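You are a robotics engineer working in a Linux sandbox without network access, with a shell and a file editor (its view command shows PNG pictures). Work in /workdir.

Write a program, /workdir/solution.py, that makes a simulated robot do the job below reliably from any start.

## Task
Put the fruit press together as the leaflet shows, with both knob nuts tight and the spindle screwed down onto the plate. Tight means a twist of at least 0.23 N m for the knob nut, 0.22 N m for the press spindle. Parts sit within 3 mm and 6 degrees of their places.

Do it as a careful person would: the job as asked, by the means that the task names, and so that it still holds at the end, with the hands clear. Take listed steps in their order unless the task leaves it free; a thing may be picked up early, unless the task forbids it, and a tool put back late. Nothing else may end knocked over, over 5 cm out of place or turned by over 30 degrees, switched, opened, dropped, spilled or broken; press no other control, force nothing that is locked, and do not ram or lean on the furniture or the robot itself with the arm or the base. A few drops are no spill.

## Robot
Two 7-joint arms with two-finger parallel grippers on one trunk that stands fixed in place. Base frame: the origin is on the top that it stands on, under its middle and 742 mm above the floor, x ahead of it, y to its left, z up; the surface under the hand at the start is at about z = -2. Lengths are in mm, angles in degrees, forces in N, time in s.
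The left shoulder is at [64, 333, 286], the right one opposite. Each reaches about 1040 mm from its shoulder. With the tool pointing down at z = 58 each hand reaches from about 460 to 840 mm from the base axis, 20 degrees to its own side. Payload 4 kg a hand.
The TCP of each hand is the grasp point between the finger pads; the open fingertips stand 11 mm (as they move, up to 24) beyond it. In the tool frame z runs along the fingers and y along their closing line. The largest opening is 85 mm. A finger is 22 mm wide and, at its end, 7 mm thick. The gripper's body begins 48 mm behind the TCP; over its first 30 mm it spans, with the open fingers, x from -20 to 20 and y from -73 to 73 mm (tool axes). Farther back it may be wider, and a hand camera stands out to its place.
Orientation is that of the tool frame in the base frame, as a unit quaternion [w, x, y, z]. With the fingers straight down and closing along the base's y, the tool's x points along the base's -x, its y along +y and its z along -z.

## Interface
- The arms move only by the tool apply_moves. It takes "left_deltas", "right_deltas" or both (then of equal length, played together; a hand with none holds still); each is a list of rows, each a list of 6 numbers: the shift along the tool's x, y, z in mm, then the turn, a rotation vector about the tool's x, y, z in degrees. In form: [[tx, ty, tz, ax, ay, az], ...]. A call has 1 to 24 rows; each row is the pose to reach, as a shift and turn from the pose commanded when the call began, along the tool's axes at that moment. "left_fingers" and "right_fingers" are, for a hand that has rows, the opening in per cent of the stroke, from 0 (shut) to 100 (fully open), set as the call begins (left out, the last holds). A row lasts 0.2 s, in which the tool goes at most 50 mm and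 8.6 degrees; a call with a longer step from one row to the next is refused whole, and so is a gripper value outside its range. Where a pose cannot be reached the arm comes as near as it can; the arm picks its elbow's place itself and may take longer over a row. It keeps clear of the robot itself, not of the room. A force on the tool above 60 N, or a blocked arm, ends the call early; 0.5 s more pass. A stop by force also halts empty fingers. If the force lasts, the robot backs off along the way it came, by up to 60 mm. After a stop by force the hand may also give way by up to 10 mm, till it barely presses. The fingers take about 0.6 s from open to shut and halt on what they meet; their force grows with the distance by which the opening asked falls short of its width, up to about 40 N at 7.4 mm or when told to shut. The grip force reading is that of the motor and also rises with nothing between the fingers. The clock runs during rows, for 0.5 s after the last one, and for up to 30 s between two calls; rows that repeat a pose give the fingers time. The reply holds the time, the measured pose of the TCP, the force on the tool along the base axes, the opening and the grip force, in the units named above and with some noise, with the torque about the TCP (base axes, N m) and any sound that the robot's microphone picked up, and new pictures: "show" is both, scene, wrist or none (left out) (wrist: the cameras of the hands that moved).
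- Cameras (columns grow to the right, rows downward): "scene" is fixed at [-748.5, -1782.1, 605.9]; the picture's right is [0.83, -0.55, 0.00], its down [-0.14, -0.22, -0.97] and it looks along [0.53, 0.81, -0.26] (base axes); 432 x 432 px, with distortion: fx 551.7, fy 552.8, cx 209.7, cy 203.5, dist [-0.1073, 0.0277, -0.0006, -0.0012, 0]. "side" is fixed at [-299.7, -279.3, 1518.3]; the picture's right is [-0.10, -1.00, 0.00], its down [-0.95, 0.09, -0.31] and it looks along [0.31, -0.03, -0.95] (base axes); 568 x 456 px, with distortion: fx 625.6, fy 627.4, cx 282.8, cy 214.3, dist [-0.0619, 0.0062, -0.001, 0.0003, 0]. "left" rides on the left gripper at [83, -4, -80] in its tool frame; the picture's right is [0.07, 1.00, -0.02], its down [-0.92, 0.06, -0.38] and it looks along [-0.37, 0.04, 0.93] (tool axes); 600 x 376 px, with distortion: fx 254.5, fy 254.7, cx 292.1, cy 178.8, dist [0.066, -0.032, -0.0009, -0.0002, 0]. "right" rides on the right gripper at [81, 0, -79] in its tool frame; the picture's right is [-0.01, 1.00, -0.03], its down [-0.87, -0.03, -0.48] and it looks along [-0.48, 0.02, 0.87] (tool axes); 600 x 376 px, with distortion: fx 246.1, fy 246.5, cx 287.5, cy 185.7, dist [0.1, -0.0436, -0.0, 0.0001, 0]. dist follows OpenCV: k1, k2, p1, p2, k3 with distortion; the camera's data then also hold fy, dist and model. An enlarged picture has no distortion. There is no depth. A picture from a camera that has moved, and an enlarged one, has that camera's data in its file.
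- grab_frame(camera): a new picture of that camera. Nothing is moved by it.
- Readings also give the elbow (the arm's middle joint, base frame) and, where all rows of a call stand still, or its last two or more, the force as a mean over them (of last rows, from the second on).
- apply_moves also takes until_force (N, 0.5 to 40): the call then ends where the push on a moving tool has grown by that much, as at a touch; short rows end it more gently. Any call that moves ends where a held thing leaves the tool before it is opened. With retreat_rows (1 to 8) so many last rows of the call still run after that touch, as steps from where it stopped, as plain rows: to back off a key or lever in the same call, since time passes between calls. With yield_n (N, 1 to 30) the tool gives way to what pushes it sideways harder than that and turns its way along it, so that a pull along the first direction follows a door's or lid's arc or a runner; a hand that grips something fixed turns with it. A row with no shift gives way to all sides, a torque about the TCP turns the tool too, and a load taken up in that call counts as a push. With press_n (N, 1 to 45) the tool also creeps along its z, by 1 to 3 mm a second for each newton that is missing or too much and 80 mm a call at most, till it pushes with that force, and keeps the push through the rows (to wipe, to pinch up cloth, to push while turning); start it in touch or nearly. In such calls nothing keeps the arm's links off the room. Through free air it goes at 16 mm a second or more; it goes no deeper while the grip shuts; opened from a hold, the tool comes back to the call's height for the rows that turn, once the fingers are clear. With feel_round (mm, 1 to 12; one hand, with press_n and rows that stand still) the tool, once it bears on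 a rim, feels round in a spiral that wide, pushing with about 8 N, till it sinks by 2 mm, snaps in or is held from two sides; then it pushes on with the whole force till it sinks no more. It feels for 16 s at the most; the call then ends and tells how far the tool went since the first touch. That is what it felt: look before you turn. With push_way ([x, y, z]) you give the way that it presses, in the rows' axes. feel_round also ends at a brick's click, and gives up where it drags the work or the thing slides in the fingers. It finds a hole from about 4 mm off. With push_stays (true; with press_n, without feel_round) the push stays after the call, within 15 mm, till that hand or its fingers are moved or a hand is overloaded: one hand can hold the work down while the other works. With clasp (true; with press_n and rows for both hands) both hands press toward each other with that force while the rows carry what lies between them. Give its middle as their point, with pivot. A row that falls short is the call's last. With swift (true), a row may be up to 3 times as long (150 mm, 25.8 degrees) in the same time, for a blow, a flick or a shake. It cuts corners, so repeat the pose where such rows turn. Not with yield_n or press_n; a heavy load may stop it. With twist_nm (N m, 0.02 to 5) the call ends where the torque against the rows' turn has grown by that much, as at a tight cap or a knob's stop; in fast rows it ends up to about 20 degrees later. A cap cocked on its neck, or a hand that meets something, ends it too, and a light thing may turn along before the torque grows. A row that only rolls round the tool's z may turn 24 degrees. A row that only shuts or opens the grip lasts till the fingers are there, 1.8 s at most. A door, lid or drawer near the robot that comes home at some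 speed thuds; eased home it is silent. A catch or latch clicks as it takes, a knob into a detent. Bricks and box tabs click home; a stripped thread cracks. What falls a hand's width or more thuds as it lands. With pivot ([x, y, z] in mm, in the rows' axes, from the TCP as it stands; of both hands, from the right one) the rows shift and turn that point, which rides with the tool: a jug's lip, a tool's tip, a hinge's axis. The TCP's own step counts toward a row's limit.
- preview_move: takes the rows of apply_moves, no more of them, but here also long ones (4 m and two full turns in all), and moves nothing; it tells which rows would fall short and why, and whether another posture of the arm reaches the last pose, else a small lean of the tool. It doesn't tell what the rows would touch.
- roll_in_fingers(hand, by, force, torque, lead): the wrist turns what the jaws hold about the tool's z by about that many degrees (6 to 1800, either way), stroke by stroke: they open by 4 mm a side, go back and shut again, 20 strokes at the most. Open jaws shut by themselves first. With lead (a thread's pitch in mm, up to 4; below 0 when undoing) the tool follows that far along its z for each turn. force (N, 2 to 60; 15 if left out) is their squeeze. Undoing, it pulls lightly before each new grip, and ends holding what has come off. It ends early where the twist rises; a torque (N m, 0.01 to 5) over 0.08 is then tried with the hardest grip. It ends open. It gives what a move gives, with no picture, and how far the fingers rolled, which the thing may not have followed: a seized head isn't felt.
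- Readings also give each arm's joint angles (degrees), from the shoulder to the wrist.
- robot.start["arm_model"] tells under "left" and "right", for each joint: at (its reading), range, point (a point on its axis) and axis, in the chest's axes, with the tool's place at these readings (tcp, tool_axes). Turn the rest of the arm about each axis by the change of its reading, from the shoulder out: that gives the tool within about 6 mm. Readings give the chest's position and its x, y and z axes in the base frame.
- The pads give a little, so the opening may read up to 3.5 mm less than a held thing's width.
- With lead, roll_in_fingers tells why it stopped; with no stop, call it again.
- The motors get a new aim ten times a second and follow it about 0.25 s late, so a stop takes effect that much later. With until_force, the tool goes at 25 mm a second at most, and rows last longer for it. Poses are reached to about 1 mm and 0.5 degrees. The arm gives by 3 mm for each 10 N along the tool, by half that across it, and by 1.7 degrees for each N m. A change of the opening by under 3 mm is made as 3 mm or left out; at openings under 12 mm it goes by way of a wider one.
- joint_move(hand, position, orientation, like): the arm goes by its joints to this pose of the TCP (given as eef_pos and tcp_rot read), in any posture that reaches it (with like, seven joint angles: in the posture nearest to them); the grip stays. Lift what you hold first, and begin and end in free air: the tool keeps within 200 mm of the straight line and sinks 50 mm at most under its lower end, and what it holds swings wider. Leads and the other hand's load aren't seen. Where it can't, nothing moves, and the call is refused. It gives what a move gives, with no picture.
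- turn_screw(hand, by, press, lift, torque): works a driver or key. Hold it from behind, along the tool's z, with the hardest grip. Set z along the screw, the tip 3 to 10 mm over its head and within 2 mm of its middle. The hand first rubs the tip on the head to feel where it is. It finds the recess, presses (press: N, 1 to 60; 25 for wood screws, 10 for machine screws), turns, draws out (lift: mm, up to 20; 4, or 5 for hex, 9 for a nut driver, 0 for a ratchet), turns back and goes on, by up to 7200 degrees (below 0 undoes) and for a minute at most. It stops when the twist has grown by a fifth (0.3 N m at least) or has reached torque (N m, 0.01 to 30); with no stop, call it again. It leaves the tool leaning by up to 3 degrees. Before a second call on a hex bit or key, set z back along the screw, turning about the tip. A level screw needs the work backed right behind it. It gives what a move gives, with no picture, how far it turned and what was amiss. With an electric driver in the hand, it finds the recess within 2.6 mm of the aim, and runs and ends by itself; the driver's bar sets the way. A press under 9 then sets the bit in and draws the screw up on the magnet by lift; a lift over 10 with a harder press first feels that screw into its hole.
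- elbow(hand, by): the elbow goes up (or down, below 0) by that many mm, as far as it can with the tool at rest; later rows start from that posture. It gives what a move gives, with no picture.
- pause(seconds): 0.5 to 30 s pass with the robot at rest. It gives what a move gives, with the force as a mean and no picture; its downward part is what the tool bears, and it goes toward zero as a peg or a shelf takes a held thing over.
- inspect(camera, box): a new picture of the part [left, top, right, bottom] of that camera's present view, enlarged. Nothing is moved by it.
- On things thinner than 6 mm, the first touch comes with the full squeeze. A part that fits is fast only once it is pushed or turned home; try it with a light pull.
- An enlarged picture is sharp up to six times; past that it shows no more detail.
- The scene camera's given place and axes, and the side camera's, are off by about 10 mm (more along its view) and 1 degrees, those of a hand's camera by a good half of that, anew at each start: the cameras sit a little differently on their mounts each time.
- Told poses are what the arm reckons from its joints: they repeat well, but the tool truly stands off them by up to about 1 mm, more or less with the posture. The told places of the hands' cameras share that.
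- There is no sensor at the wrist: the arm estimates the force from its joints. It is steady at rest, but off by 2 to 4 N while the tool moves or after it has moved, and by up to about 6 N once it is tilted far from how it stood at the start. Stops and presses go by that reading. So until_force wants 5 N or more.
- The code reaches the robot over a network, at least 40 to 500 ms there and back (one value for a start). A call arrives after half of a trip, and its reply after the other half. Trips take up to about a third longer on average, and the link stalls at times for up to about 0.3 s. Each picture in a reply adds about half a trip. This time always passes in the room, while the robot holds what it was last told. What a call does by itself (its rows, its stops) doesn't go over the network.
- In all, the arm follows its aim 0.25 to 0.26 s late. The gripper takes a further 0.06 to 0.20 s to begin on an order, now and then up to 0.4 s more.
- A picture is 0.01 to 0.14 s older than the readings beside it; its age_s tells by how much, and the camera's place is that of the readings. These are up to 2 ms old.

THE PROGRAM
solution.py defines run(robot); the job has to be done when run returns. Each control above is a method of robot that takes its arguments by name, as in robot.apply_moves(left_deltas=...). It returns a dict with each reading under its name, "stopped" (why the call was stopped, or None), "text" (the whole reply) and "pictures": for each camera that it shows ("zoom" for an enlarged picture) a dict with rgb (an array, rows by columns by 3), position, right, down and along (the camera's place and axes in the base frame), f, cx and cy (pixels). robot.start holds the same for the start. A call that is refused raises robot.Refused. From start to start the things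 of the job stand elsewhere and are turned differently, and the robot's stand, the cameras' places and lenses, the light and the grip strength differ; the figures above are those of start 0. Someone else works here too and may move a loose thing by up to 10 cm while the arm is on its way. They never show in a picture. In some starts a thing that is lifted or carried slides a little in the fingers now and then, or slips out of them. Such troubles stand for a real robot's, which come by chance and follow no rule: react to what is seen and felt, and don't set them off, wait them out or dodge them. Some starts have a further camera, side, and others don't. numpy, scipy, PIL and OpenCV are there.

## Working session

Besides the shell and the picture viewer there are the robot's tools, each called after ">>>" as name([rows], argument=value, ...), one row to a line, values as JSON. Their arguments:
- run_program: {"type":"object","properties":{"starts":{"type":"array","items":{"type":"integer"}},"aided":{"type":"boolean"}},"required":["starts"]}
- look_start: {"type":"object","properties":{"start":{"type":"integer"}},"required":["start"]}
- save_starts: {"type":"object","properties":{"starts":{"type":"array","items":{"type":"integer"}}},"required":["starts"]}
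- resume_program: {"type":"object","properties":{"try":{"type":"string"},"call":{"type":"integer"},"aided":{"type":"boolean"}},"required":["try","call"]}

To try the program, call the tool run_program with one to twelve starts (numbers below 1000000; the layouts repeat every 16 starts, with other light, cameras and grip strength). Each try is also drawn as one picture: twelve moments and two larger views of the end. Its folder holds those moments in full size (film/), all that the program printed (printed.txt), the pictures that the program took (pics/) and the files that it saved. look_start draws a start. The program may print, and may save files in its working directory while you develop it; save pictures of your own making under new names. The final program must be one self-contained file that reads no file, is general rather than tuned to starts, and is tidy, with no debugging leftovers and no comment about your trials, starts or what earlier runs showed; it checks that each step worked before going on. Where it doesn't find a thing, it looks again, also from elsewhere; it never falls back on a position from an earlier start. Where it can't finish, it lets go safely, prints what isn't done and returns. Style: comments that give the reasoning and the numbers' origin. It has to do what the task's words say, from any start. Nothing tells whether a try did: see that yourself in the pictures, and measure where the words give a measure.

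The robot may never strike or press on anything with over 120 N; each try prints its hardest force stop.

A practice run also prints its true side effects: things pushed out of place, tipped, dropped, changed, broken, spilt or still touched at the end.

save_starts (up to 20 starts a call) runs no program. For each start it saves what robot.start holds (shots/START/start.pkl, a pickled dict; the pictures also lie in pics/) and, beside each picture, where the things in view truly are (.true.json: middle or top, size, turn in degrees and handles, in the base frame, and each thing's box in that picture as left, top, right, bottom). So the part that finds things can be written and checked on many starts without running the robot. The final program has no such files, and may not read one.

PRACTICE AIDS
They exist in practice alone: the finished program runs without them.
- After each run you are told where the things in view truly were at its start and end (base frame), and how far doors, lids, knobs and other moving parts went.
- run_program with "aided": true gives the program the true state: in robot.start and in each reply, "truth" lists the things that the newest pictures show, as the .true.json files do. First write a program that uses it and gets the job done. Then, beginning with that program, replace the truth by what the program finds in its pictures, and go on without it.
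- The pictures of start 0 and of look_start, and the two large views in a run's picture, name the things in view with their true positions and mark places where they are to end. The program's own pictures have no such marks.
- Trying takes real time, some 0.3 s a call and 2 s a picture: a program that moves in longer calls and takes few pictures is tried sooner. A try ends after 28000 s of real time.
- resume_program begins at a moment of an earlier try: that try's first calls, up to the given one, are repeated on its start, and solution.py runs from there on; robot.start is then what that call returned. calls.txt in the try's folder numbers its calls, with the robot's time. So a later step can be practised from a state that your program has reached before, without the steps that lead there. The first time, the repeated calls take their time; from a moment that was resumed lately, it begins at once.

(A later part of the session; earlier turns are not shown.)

```bash
cd /workdir && ls && wc -l src/* && cat src/90_job.py
```

```text
__pycache__
dev
e.py
ed.py
mk.sh
mont.py
pics
runs
shots
solution.py
src
src_bak1
start0
truth.py
v
   91 src/10_geometry.py
   91 src/20_view.py
  138 src/30_edges.py
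   71 src/40_search.py
   53 src/50_hand.py
  319 src/60_things.py
  217 src/70_arm.py
  289 src/80_bench.py
  512 src/90_job.py
 1781 total
# ------------------------------------------------------------------------------ fitting

# A Place tells which arms may set a thing at a pose. On its way down the thing meets its
# counterpart `gate` above that pose. A loose counterpart, the `guide`, is looked at again at the
# last moment. The fingers let go `short` above the pose, after a clockwise turn by `stroke`.
# Where nothing leads a thing to the middle of its place, the place is `roomy`.
Place = namedtuple("Place", "arms pose gate guide short stroke roomy", defaults=(0, None, 0, 0, False))
Plan = namedtuple("Plan", "cost arm grip goal")


class Fitter(Bench):
    """Takes things, sets them in and screws them tight."""

    HOVER = 70  # from this far above a grip the camera sees the thing between the fingers
    TOUCH = 12  # N; three times the error of the force reading
    TIGHT = 0.3  # N m; what is asked, and 0.07 for the drift of the reading's zero

    def __init__(self, robot):
        super().__init__(robot)
        self.tried = Counter()

    @staticmethod
    def approach(thing, arm, grip):
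        """Grips from much the same side count as one when it comes to trying another."""
        return thing, arm, round((thing.pose @ grip.pose).yaw / 60) % 6

    def plans(self, thing, place, ghosts=()):
        """All ways to take a thing and set it at a place, best first."""
        turns = range(0, 360, 360 // thing.symmetry if thing.symmetry and not place.stroke else 20)
        plans = []
        for arm in place.arms:
            obstacles, known = self.obstacles(arm, thing), {}

            def setting(pose, opening):
                key = tuple(np.round(np.r_[pose.p, 100 * pose.R[:, 0]]))
                if key not in known:
                    known[key] = self.effort(arm, pose, opening, max(place.gate + 25, self.HOVER), [*obstacles, *ghosts])
                return known[key]
            for grip in thing.grips():
                start = thing.pose @ grip.pose
                taking = (self.effort(arm, start, grip.opening, max(thing.rise + 30, self.HOVER), obstacles) + grip.cost
                          + 4 * self.tried[self.approach(thing, arm, grip)] + 7 * self.arms.index(arm))
                for goal in map(place.pose.spun, turns if taking < np.inf else ()):
                    cost = taking + max(setting(goal.raised(place.short).spun(-angle) @ grip.pose, grip.opening)
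                                        for angle in range(0, place.stroke + 1, 20))
                    if cost < np.inf:
                        spin = abs(arm.joints(goal.raised(place.short) @ grip.pose)[6] - arm.joints(start)[6])
                        plans.append(Plan(cost + spin / 200, arm, grip, goal))
        return sorted(plans, key=lambda plan: plan.cost)

    def take(self, thing, plan):
        arm, grip = plan.arm, plan.grip
        self.tried[self.approach(thing, arm, grip)] += 1
        self.travel(arm, (thing.pose @ grip.pose).raised(self.HOVER), grip.opening)
        for reach, height in ((8, 38), (3, 0)):
            if not self.confirm(arm, thing, reach):
                self.refind(arm, thing)
                raise Trouble(f"the {thing.name} had to be looked for")
            arm.go((thing.pose @ grip.pose).raised(height), 5, until_force=self.TOUCH)
        arm.trim(thing.pose @ grip.pose, 0.8)
        arm.shut(thing, grip)
        arm.load, arm.grip, arm.hold, thing.stood = thing, grip, arm.pose.inverse() @ thing.pose, thing.pose
        arm.go(arm.aim.raised(thing.rise + 30), 10)
        self.confirm_hold(arm)

    def put(self, arm, place):
        """Sets the load in and lets go. If it catches on a rim, it is lifted and tried again,
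        first as it is then seen, next a little to each side, and most of all along the line of sight."""
        thing, guide = arm.load, place.guide or Thing(Pose())
        seat = guide.pose.inverse() @ place.pose

        def above(height):
            return (guide.pose @ seat).raised(height) @ arm.hold.inverse()
        self.travel(arm, above(place.gate + 25))
        self.confirm_hold(arm)
        for along, across in ((0, 0), (0, 0), (1.3, 0), (-1.3, 0), (0, 1), (0, -1), (2.6, 0), (-2.6, 0)):
            arm.go(above(place.gate + 4), 6)
            if place.guide:
                self.confirm(arm, guide)
            self.confirm_hold(arm)
            arm.trim(above(place.gate + 4).shifted(thing.play * turn(z=arm.aim.yaw) @ (along, across, 0)))
            if (self.catch if place.stroke else self.sink)(arm, place._replace(pose=guide.pose @ seat)):
                self.release(arm, arm.grip.opening)
                thing.pose = upright((*(guide.pose @ seat).p[:2], thing.pose.p[2] if place.stroke else
                                      (guide.pose @ seat).p[2]), thing.pose.yaw)
                return
        raise Trouble(f"the {thing.name} doesn't go in")

    def sink(self, arm, place):
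        """Lowers the load till it bears on something; True if that is as deep as it should be."""
        def height():
            return arm.load.pose.p[2] - place.pose.p[2] - place.short
        arm.follow(arm.way(arm.aim.raised(-height() - 5), 3), until_force=self.TOUCH)
        if height() < arm.load.slack:
            self.confirm_hold(arm)  # it might have stayed on the rim while the fingers slid on
        if height() >= arm.load.slack:
            return False
        if place.roomy:  # the arm gives sideways as it bears down
            arm.trim(place.pose.raised(height() + 1) @ arm.hold.inverse())
        return True

    def catch(self, arm, place):
        """Drops a thread into its lead-in and turns it under a light push; True if it then
        holds against a pull."""
        thing, start = arm.load, arm.aim
        push = dict(press_n=8, push_way=(-arm.aim.R[2]).tolist())
        arm.follow([arm.aim] * int(5 + 3 * place.gate), **push)
        axis, step = Pose(place.pose.p), 20 if start.lean > 179.9 else 8
        turns = [axis.spun(-angle) @ axis.inverse() for angle in np.linspace(0, place.stroke, 2 + place.stroke // step)]
        arm.follow([about @ arm.aim for about in turns[1:]], **push)
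        # The push has left the robot's aim about 3 mm too deep, so 8 mm up pull with some 15 N.
        depth = arm.pose.p[2]
        arm.follow([arm.aim.raised(z) for z in (2, 4, 6, 8, 8, 8)])
        if arm.pose.p[2] < depth + 2:
            return True
        arm.go(turns[-1] @ start, 4)
        arm.follow([about @ start for about in turns[::-1]])
        return False

    def release(self, arm, opening):
        arm.load = None
        arm.set_fingers(opening)
        arm.go(arm.aim.raised(self.HOVER), 12)

    def stopovers(self, thing):
        """Places to set a thing down meanwhile. A stave stands only in the rack. The table is
        known to be bare only between the parts of the kit and right beside the thing."""
        if isinstance(thing, (Stave, Spindle)):
            seats = [other.stood for other in self.things if type(other) is type(thing)
                     and self.vacant(other.stood.p, *(t for t in self.things if type(t) is not type(thing)))]
            return [Place(self.arms, seat.spun(angle), thing.rise - 10) for seat in [thing.pose] + seats for angle in (0, 180)]
        grid = self.chart.points(self.table)[::8, ::8].reshape(-1, 3)
        grid = grid[(Delaunay(np.array(self.spread)[:, :2]).find_simplex(grid[:, :2]) >= 0)
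                    | (np.linalg.norm(grid - thing.pose.p, axis=1) < 60)]
        options = []
        for yaw in range(0, 360 // thing.symmetry, 30) if thing.symmetry else [0]:
            cover = grid[:, None] + upright((0, 0, 0), yaw)(np.vstack([thing.rims() * (k, k, 0) for k in (0, 0.5, 1)])[::2])
            room = np.min([other.distance(cover).min(1) for other in self.obstacles(self.arms[0], thing)], axis=0)
            worth = np.minimum(room, 40) - np.abs(np.linalg.norm(grid - self.arms[0].foot, axis=1) - 420) / 10
            options += [(worth[i], upright(grid[i], yaw)) for i in np.flatnonzero(room > 8)]
        return [Place(self.arms, pose) for _, pose in sorted(options, key=lambda option: -option[0])]

    def carry(self, thing, place):
        """Brings a thing to a place, by way of a stopover if no grip suits both ends."""
        plans = self.plans(thing, place)
        for stopover in () if plans else self.stopovers(thing):
            if self.plans(thing, stopover) and self.plans(type(thing)(stopover.pose, self.scale), place):
                self.carry(thing, stopover)
                plans = self.plans(thing, place)
                break
        if not plans:
            raise Trouble(f"no grip on the {thing.name} suits its place")
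        self.take(thing, plans[0])
        self.put(plans[0].arm, place._replace(pose=plans[0].goal))
        return plans[0].arm

    def arrived(self, thing, pose):
        """Whether a thing is at a pose already. A lost one is looked for there, then all round."""
        arm, last = self.arms[0], thing.pose
        if thing.lost and apart(last.p, pose.p) < 15:
            thing.pose = upright(pose.p, last.yaw)
            self.travel(arm, self.lookouts(arm, pose.p + thing.height * UP, 260)[0], STROKE)
            thing.lost = not self.confirm(arm, thing, 4)
        if thing.lost:
            thing.pose = upright((*last.p[:2], thing.stood.p[2]), last.yaw)
            self.refind(arm, thing)
            thing.lost = False
        return apart(thing.pose.p, pose.p) < 15

    def install(self, thing, place):
        """Brings a thing to its place, unless it is already there, and sees that it sits there."""
        if not self.arrived(thing, place.pose) and not self.confirm(self.carry(thing, place), thing, 4):
            thing.lost = True
            raise Trouble(f"the {thing.name} isn't seen in its place")

    def tighten(self, thing, seat):
        """Screws a caught thread down to the height `seat` in half turns, and tight."""
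        arm, pitch, idle = self.arms[0], thing.PITCH * self.scale, []
        grip = min(thing.grips(), key=lambda grip: (grip.cost, abs(grip.pose.yaw)))
        azimuth = bearing(thing.pose.p - arm.foot)
        for stroke in range(30):
            # Each stroke ends with the camera a quarter turn clockwise from the arm's plane.
            angle = 150 + wrap(thing.pose.yaw - azimuth - 60, 180) if thing.symmetry or stroke else 180
            thing.pose = upright(thing.pose.p, azimuth - 90 + angle)
            # A stop comes 0.25 s late, so the last stretch is turned slowly. Rolling makes the
            # elbow drift, and only rolling back at the same rate undoes that.
            step = 22.5 if thing.pose.p[2] - pitch * angle / 360 > seat + 1.5 else 5
            if stroke == 0 or abs(arm.angles[2]) > 135:
                self.travel(arm, (thing.pose @ grip.pose).raised(38), grip.opening)
            else:
                arm.roll(30 - (thing.pose.yaw - arm.aim.yaw + 30) % 360, step)
            pose, seen = self.measure(arm, thing, (0, 0, 1.5, 0, 0, 3 * bool(thing.symmetry)), 4)
            if seen > self.SEEN:
                thing.pose = pose
            arm.go(thing.pose @ grip.pose, 6)
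            idle = idle or [arm.torque[2]]
            arm.shut(thing, grip)
            start, tight = arm.pose.yaw, False
            if arm.roll(angle, step, pitch, twist_nm=0.4):
                tight = self.bites(arm, thing, np.median(idle))
            else:
                idle.append(arm.torque[2])  # what a free-running thread reads
            turned = (start - arm.pose.yaw + 30) % 360 - 30
            thing.pose = thing.pose.spun(-turned).raised(-pitch * turned / 360)
            if tight:
                self.release(arm, grip.opening)
                if thing.pose.p[2] > seat + 3:
                    raise Trouble(f"the {thing.name} is fast {thing.pose.p[2] - seat:.0f} mm above its seat")
                return
            arm.set_fingers(grip.opening)
            if thing.DUCK:
                arm.go(arm.aim.raised(thing.DUCK), 16)
        raise Trouble(f"the {thing.name} doesn't come tight")

    def bites(self, arm, thing, idle):
        """Turns on in small steps; True once the mean of the latest twists is above TIGHT
        by twice its standard error."""
        twists = []
        for _ in range(25):
            arm.follow([arm.aim @ upright((0, 0, 0), thing.CREEP)] * 2)
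            twists.append(arm.torque[2] - idle)
            if any(np.mean(twists[-n:]) > self.TIGHT + 2 * thing.SCATTER / np.sqrt(n) for n in range(3, len(twists) + 1)):
                print('twists', np.array(twists))
                return True
        return False

    def back_off(self):
        """Puts back what a hand still holds, and brings the hands up into free air."""
        for arm in self.arms:
            if arm.load:
                arm.go(arm.aim.raised(30), 6)
                self.put(arm, Place([arm], arm.load.stood, arm.load.rise - 10))
            elif not arm.parked:
                arm.set_fingers(max(arm.opening + 8, 20))
                if arm.reaches(arm.aim.raised(self.HOVER)) and arm.aim.p[2] < 300:
                    arm.go(arm.aim.raised(self.HOVER), 12)

    def let_go(self):
        """Lowers what could not be put anywhere until it rests, so that it doesn't fall."""
        for arm in self.arms:
            if arm.load:
                arm.follow(arm.way(arm.aim.raised(self.table - arm.load.pose.p[2]), 5), until_force=self.TOUCH)
                self.release(arm, arm.grip.opening)


# ------------------------------------------------------------------------------ the job

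class Job(Fitter):
    """The leaflet's steps. Each may be called again after it has run into trouble."""

    # The slot at the tab comes first. Those next to the posts follow while there is still
    # room for the fingers beside them.
    SLOTS = (0, 90, 270, 180, 45, 315, 135, 225)
    SHOULDERS = Ring.TOP + Stave.SHOULDER - Stave.TENON  # their height above the ring's foot

    def steps(self):
        return [("finding the parts", self.lay_out), ("the stave ring", self.set_ring),
                *[(f"stave {number + 1}", partial(self.set_stave, number)) for number in range(8)],
                ("the hoop", self.set_hoop), ("the plate", self.set_plate), ("the beam", self.set_beam),
                *[(f"knob nut {number + 1}", partial(self.set_nut, number)) for number in range(2)],
                ("the spindle", self.set_spindle)]

    def lay_out(self):
        self.survey()
        self.ring, self.beam, self.plate, self.hoop, rack, block = map(self.find, (Ring, Beam, Plate, Hoop, Rack, Block))
        self.staves = [Stave(rack.at(*seat), self.scale) for seat in Rack.SEATS]
        self.things += self.staves
        self.nuts = [self.find(Nut), self.find(Nut)]
        self.spindle = self.find(Spindle, lambda points: block.distance(points) < -32 * self.scale, 6)
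        self.spread = [thing.pose.p for thing in self.things[1:]]
        self.find_leaflet()
        self.gauge_posts()

    def gauge_posts(self):
        """The two studs fix the press's place far better than its outline does."""
        arm = self.arms[0]
        for pose in self.lookouts(arm, self.press.pose.p, 400):
            self.travel(arm, pose, STROKE)
            if self.confirm(arm, self.press, 8):
                break
        else:
            raise Trouble("the press base isn't where it seemed to be")
        self.studs = [Stud(self.press.at(0, y, Press.STUD), self.scale) for y in Press.POSTS]
        for stud in self.studs:
            if not self.pinpoint(stud, lambda yaw: Pose(stud.pose.p + 35 * UP, hand_axes(yaw))):
                raise Trouble("a post's stud isn't seen")
        first, second = (stud.pose.p for stud in self.studs)
        print('studs', first, second, np.linalg.norm(second - first) - np.ptp(Press.POSTS) * self.scale, self.table, self.scale)
        if abs(np.linalg.norm(second - first) - np.ptp(Press.POSTS) * self.scale) > 2.5:
            raise Trouble("the studs don't seem to be as far apart as the beam's holes")
        self.press.pose = upright((first + second) / 2 - Press.STUD * self.scale * UP, bearing(second - first) - 90)

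    def on_axis(self, z, gate, **more):
        """A place on the press's axis. Only the main arm has measured where that is."""
        return Place(self.arms[:1], self.press.at(z=z), gate * self.scale, **more)

    def slot(self, angle):
        pose = self.ring.at(*Ring.SLOTS * heading(angle)[:2], Ring.TOP - Stave.TENON, angle)
        return Place(self.arms, pose, Stave.TENON * self.scale, self.ring)

    def set_ring(self):
        self.install(self.ring, self.on_axis(Press.FLOOR, Press.RIM - Press.FLOOR, roomy=True))

    def sort_staves(self, first):
        """Shares the staves that are left out to the free slots so that the wrists have the
        easiest time. One that no grip suits as yet waits for its neighbours to go."""
        staves, places = self.staves[first:], [self.slot(angle) for angle in self.SLOTS[first:]]
        ghosts = [Stave(place.pose, self.scale) for place in places]
        costs = [[min([plan.cost for plan in self.plans(stave, place, ghosts[:number])], default=500 - 20 * number)
                  for stave in staves] for number, place in enumerate(places)]
        self.staves[first:] = [staves[index] for index in linear_sum_assignment(costs)[1]]

    def set_stave(self, number):
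        place = self.slot(self.SLOTS[number])
        if not self.arrived(self.staves[number], place.pose):
            self.sort_staves(number)
        self.install(self.staves[number], place)

    def handiest(self, arm, poses, opening, dislikes=0.0, touched=None):
        """The one of these poses that the arm takes most easily from where it is."""
        obstacles = self.obstacles(arm, *(touched or [self.hoop, *self.staves]))
        costs = np.array([self.effort(arm, pose, opening, 0, obstacles) for pose in poses]) + dislikes
        if min(costs) == np.inf:
            raise Trouble("the hand has no room over the press")
        return poses[np.argmin([cost if cost == np.inf else cost + abs(arm.joints(pose)[6] - arm.angles[6]) / 50
                                for cost, pose in zip(costs, poses)])]

    def overlook(self, point, distance):
        """Brings the main arm's camera straight above a point."""
        arm = self.arms[0]
        self.travel(arm, self.handiest(arm, [arm.facing(point, distance, yaw) for yaw in range(0, 360, 15)], STROKE), STROKE)

    def set_hoop(self):
        """The inner finger meets the staves' tops when the hoop has only just passed their
        bevels, so it is let go there."""
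        seat = self.ring.at(z=self.SHOULDERS)
        if not self.arrived(self.hoop, seat):
            self.carry(self.hoop, Place(self.arms, seat, (Stave.TOP - Stave.SHOULDER) * self.scale, short=25 * self.scale))
        self.true_basket(1.0)

    def true_basket(self, first_leeway):
        """The hoop is a push fit, and the loose staves let it tip. So its highest side is pressed
        down, harder if need be, and hoop and ring are brought to the middle, by turns."""
        arm, hoop, ring = self.arms[0], self.hoop, self.ring
        seat, force, wipe = self.press.at(z=Press.FLOOR + self.SHOULDERS), 24, False
        ring.filled, slots = True, [Ring.SLOTS * self.scale * heading(angle) for angle in self.SLOTS]
        for leeway in np.linspace(first_leeway, 2.0, 18):  # of the 3 mm that are allowed
            self.see_basket(arm, seat)
            height, slope = hoop.pose.p[2] - seat.p[2], -hoop.radius * hoop.pose.R[:2, 2]
            middle = upright((*ring.pose.p[:2], seat.p[2]), ring.pose.yaw)
            astray, adrift = apart(hoop.pose.p, middle.p), max(apart(middle(slot), seat(slot)) for slot in slots)
            print('hoop', hoop.pose.p - seat.p, slope, (ring.pose.p - seat.p)[:2], round(ring.pose.yaw - seat.yaw, 1))
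            if height + np.linalg.norm(slope) > 2.5:
                self.press_hoop(arm, middle, bearing(slope), force)
                force = min(force + 6, 40)
            elif height - np.linalg.norm(slope) < -3:
                self.pinch_basket(arm, middle, bearing(slope), rock=4)
            elif max(adrift, astray - 0.3, apart(hoop.pose.p, seat.p) - 0.4) < leeway:
                return
            elif astray < min(leeway + 0.3, adrift):
                self.centre_basket(arm, seat)
            else:
                wipe = not wipe and astray < 3.8 * self.scale  # beyond that, it hangs over the shoulders
                if wipe:
                    self.wipe_hoop(arm, middle)
                else:
                    self.pinch_basket(arm, middle, bearing(middle.p - hoop.pose.p))
        raise Trouble("the hoop doesn't settle on the staves' shoulders")

    def see_basket(self, arm, seat):
        """The hoop's tilt takes views from all round, and so does what shows of the ring."""
        self.overlook(seat.p, 270)
        self.hoop.pose, stances = seat, [arm.aim.shifted(55 * heading(seat.yaw + a)) for a in (0, 120, 240)]
        guesses = [(*(aside * heading(a))[:2], z, *(tip * heading(a + 90))) for z in (-3, 8, 19)
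                   for aside, tip, a in [(0, 0, 0), *product([6], (2, 12), self.SLOTS)]]
        pose, seen = self.measure(arm, self.hoop, (3, 3, 6, 5, 5, 0), 6, seat, np.array(guesses), stances)
        if seen < self.SEEN:
            raise Trouble("the hoop isn't seen round the staves")
        self.hoop.pose = pose
        if not self.confirm(arm, self.ring, 4, stances[::-1]):
            raise Trouble("the ring isn't seen under the staves")

    @contextmanager
    def astride(self, arm, side):
        """Holds the fingertips over the hoop's rim, astride the stave that is nearest to a side,
        gives the pose at which they touch, and afterwards lifts them straight off."""
        hoop, opening, poses, dislikes = self.hoop, 34 * self.scale + 5, [], []
        for slot, half in product(self.ring.pose.yaw + np.array(self.SLOTS), (0, 180)):
            # From 53 outward, the fingertips cover the rim and miss the corners of the next staves.
            rim = hoop.pose(hoop.pose.R.T @ heading(slot) * (53, 53, 0) * self.scale + hoop.height * UP)
            poses.append(Pose(rim + 11 * heading(slot) + fingertip(opening) * UP, hand_axes(slot + half)))
            dislikes.append(abs(wrap(slot - side)))
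        touch = self.handiest(arm, poses, opening, dislikes)
        self.travel(arm, touch.raised(50), opening)
        arm.go(touch.raised(10), 12)
        yield touch
        print('pressed', round(wrap(bearing(touch.p - self.ring.pose.p) - self.ring.pose.yaw)), arm.pose.p - touch.p, arm.force)
        for _ in range(2):  # the first time, the rows count from an aim that is still too deep
            arm.follow(arm.way(Pose((*arm.pose.p[:2], touch.p[2] + 50), touch.R), 10))

    def press_hoop(self, arm, middle, side, force):
        """The fingertips draw the hoop to the middle on the way down, or its far side would miss the shoulders."""
        with self.astride(arm, side) as touch:
            drop = touch.p[2] - fingertip(arm.opening) - self.hoop.height - middle.p[2]
            drawn = touch.shifted((middle.p - self.hoop.pose.p) * (1, 1, 0) * np.clip(drop / 10, 0, 1))
            corners = [arm.aim, touch.raised(-1), drawn.raised(-2 - max(drop, 0) / 3),
                       drawn.raised(-drop - 0.3 * force)]  # the arm gives by 0.3 mm a newton
            arm.follow([pose for a, b in zip(corners, corners[1:]) for pose in arm.way(b, 2.5, a)], until_force=force)

    def wipe_hoop(self, arm, middle):
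        """Holds down the side that stands out and wipes it inward, 2 mm further for the arm's give."""
        way = (middle.p - self.hoop.pose.p) * (1, 1, 0)
        with self.astride(arm, bearing(-way)) as touch:
            arm.go(touch.raised(2), 12)
            arm.follow([arm.aim.shifted(share * (way + 2 * unit(way))) for share in np.clip(np.arange(-5, 10) / 6, 0, 1)],
                       press_n=20)

    def pinch_basket(self, arm, middle, side, rock=0):
        """Pinching a stave against the hoop stands both upright in the hand's middle.
        Rocking it outward in its slot lifts the hoop's far side over the shoulders."""
        slots = [(slot, half) for slot in self.SLOTS if slot % 180 != 90 for half in (90, -90)]  # not at the posts
        grips = [self.hoop.pinch(55.1 * heading(slot) + 6 * UP, slot + half, 0, 14.2, 26) for slot, half in slots]
        goal = self.handiest(arm, [middle @ grip.pose for grip in grips], grips[0].opening,
                             [abs(wrap(middle.yaw + slot - side)) for slot, _ in slots])
        self.travel(arm, goal.raised(self.HOVER), grips[0].opening)
        arm.go(goal, 5, until_force=self.TOUCH)
        arm.trim(goal)
        arm.set_fingers(0)
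        if rock:
            tenon = self.slot(bearing(goal.p - middle.p) - middle.yaw).pose.raised(Stave.TENON * self.scale)
            arm.follow([tenon @ Pose(R=turn(y=rock * share)) @ tenon.inverse() @ arm.aim
                        for share in np.minimum(np.r_[1:8, 7:-1:-1, 0] / 4, 1)])
        print('pinched', round(wrap(bearing(goal.p - middle.p) - middle.yaw)), rock, arm.pose.p - goal.p, arm.opening, arm.force)
        self.release(arm, grips[0].opening)

    def centre_basket(self, arm, seat):
        """The ring has more play in the pan than is allowed, so it is slid to the middle by its tab.
        Where the leaflet leaves no room for that, a stave pulls it along, further by its play."""
        ring, way = self.ring, (seat.p - self.ring.pose.p) * (1, 1, 0)
        grips = [ring.pinch((94, 0, 13), yaw, tilt, 22, 14) for yaw in (0, 180) for tilt in range(-20, 21, 5)]
        try:
            goal = self.handiest(arm, [ring.pose @ grip.pose for grip in grips], grips[0].opening,
                                 [grip.cost for grip in grips], [ring])
        except Trouble:
            self.pinch_basket(arm, seat.shifted(Stave.play * unit(way)), bearing(way))
            return
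        self.travel(arm, goal.raised(self.HOVER), grips[0].opening)
        arm.go(goal, 5, until_force=self.TOUCH)
        arm.trim(goal)
        arm.shut(ring, grips[0])
        print('pinched', 'tab', arm.pose.p - goal.p, arm.opening, arm.force)
        middle = arm.pose.inverse()(ring.pose.p)
        goal = upright(ring.pose.p + way, seat.yaw) @ ring.pose.inverse() @ arm.pose
        for _ in range(6):  # joints and ring stick, so the aim is moved on by what is still missing
            if max(apart(goal.p, arm.pose.p), apart(goal(middle), arm.pose(middle))) < 0.3:
                break
            skew = turn_vector(goal.R @ arm.pose.R.T)[2]
            arm.follow([arm.aim.shifted(0.7 * (goal.p - arm.pose.p)).spun(0.7 * skew)] * 2)
        self.release(arm, grips[0].opening)

    def set_plate(self):
        """The plate has play in the basket, so it is set again until it is under the spindle."""
        arm, place = self.arms[0], self.on_axis(Press.FLOOR + Ring.TOP, Stave.TOP - Stave.TENON, roomy=True)
        for leeway in np.linspace(1.0, 2.0, 5):
            if self.arrived(self.plate, place.pose):
                self.plate.pose = Pose((*self.plate.pose.p[:2], place.pose.p[2]))
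                self.true_basket(1.6)  # it may have brushed the staves
                seen = self.pinpoint(self.plate, partial(arm.facing, place.pose.p, 300))
                print('plate', seen, self.plate.pose.p - place.pose.p)
                if seen and apart(self.plate.pose.p, place.pose.p) < leeway:
                    return
            self.carry(self.plate, place)
        raise Trouble("the plate doesn't stay in the basket's middle")

    def set_beam(self):
        self.install(self.beam, self.on_axis(Press.SHOULDER, Press.STUD - Press.SHOULDER))

    def screw(self, thing, mouth, seat):
        """Starts a thread at its mouth, unless it is already there, and runs it down to a seat."""
        lead_in = thing.LEAD_IN * self.scale
        if not self.arrived(thing, mouth.raised(-lead_in)):
            self.carry(thing, Place(self.arms[:1], mouth.raised(-lead_in), lead_in, stroke=180))
        self.tighten(thing, seat.p[2])

    def set_nut(self, number):
        self.screw(self.nuts[number], self.studs[number].pose, self.press.at(z=Press.SHOULDER + Beam.TOP))

    def set_spindle(self):
        self.screw(self.spindle, self.press.at(z=Press.SHOULDER + Beam.BUSH),
                   self.press.at(z=Press.FLOOR + Ring.TOP + Plate.TOP))

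    def work(self, name, step, tries=6):
        """Tries a step until it has worked; False if it never does."""
        for number in range(tries):
            try:
                if number:
                    self.back_off()
                step()
                return True
            except (Trouble, self.robot.Refused) as trouble:
                print(f"Trouble with {name}: {trouble}")
        return False


def run(robot):
    job = Job(robot)
    steps = job.steps()
    while steps and job.work(*steps[0]):
        del steps[0]
    if not job.work("clearing the hands", job.back_off, 1):
        job.work("letting go", job.let_go, 1)
    print("Not done: " + ", ".join(name for name, _ in steps) if steps else "The press is put together and tight.")
```

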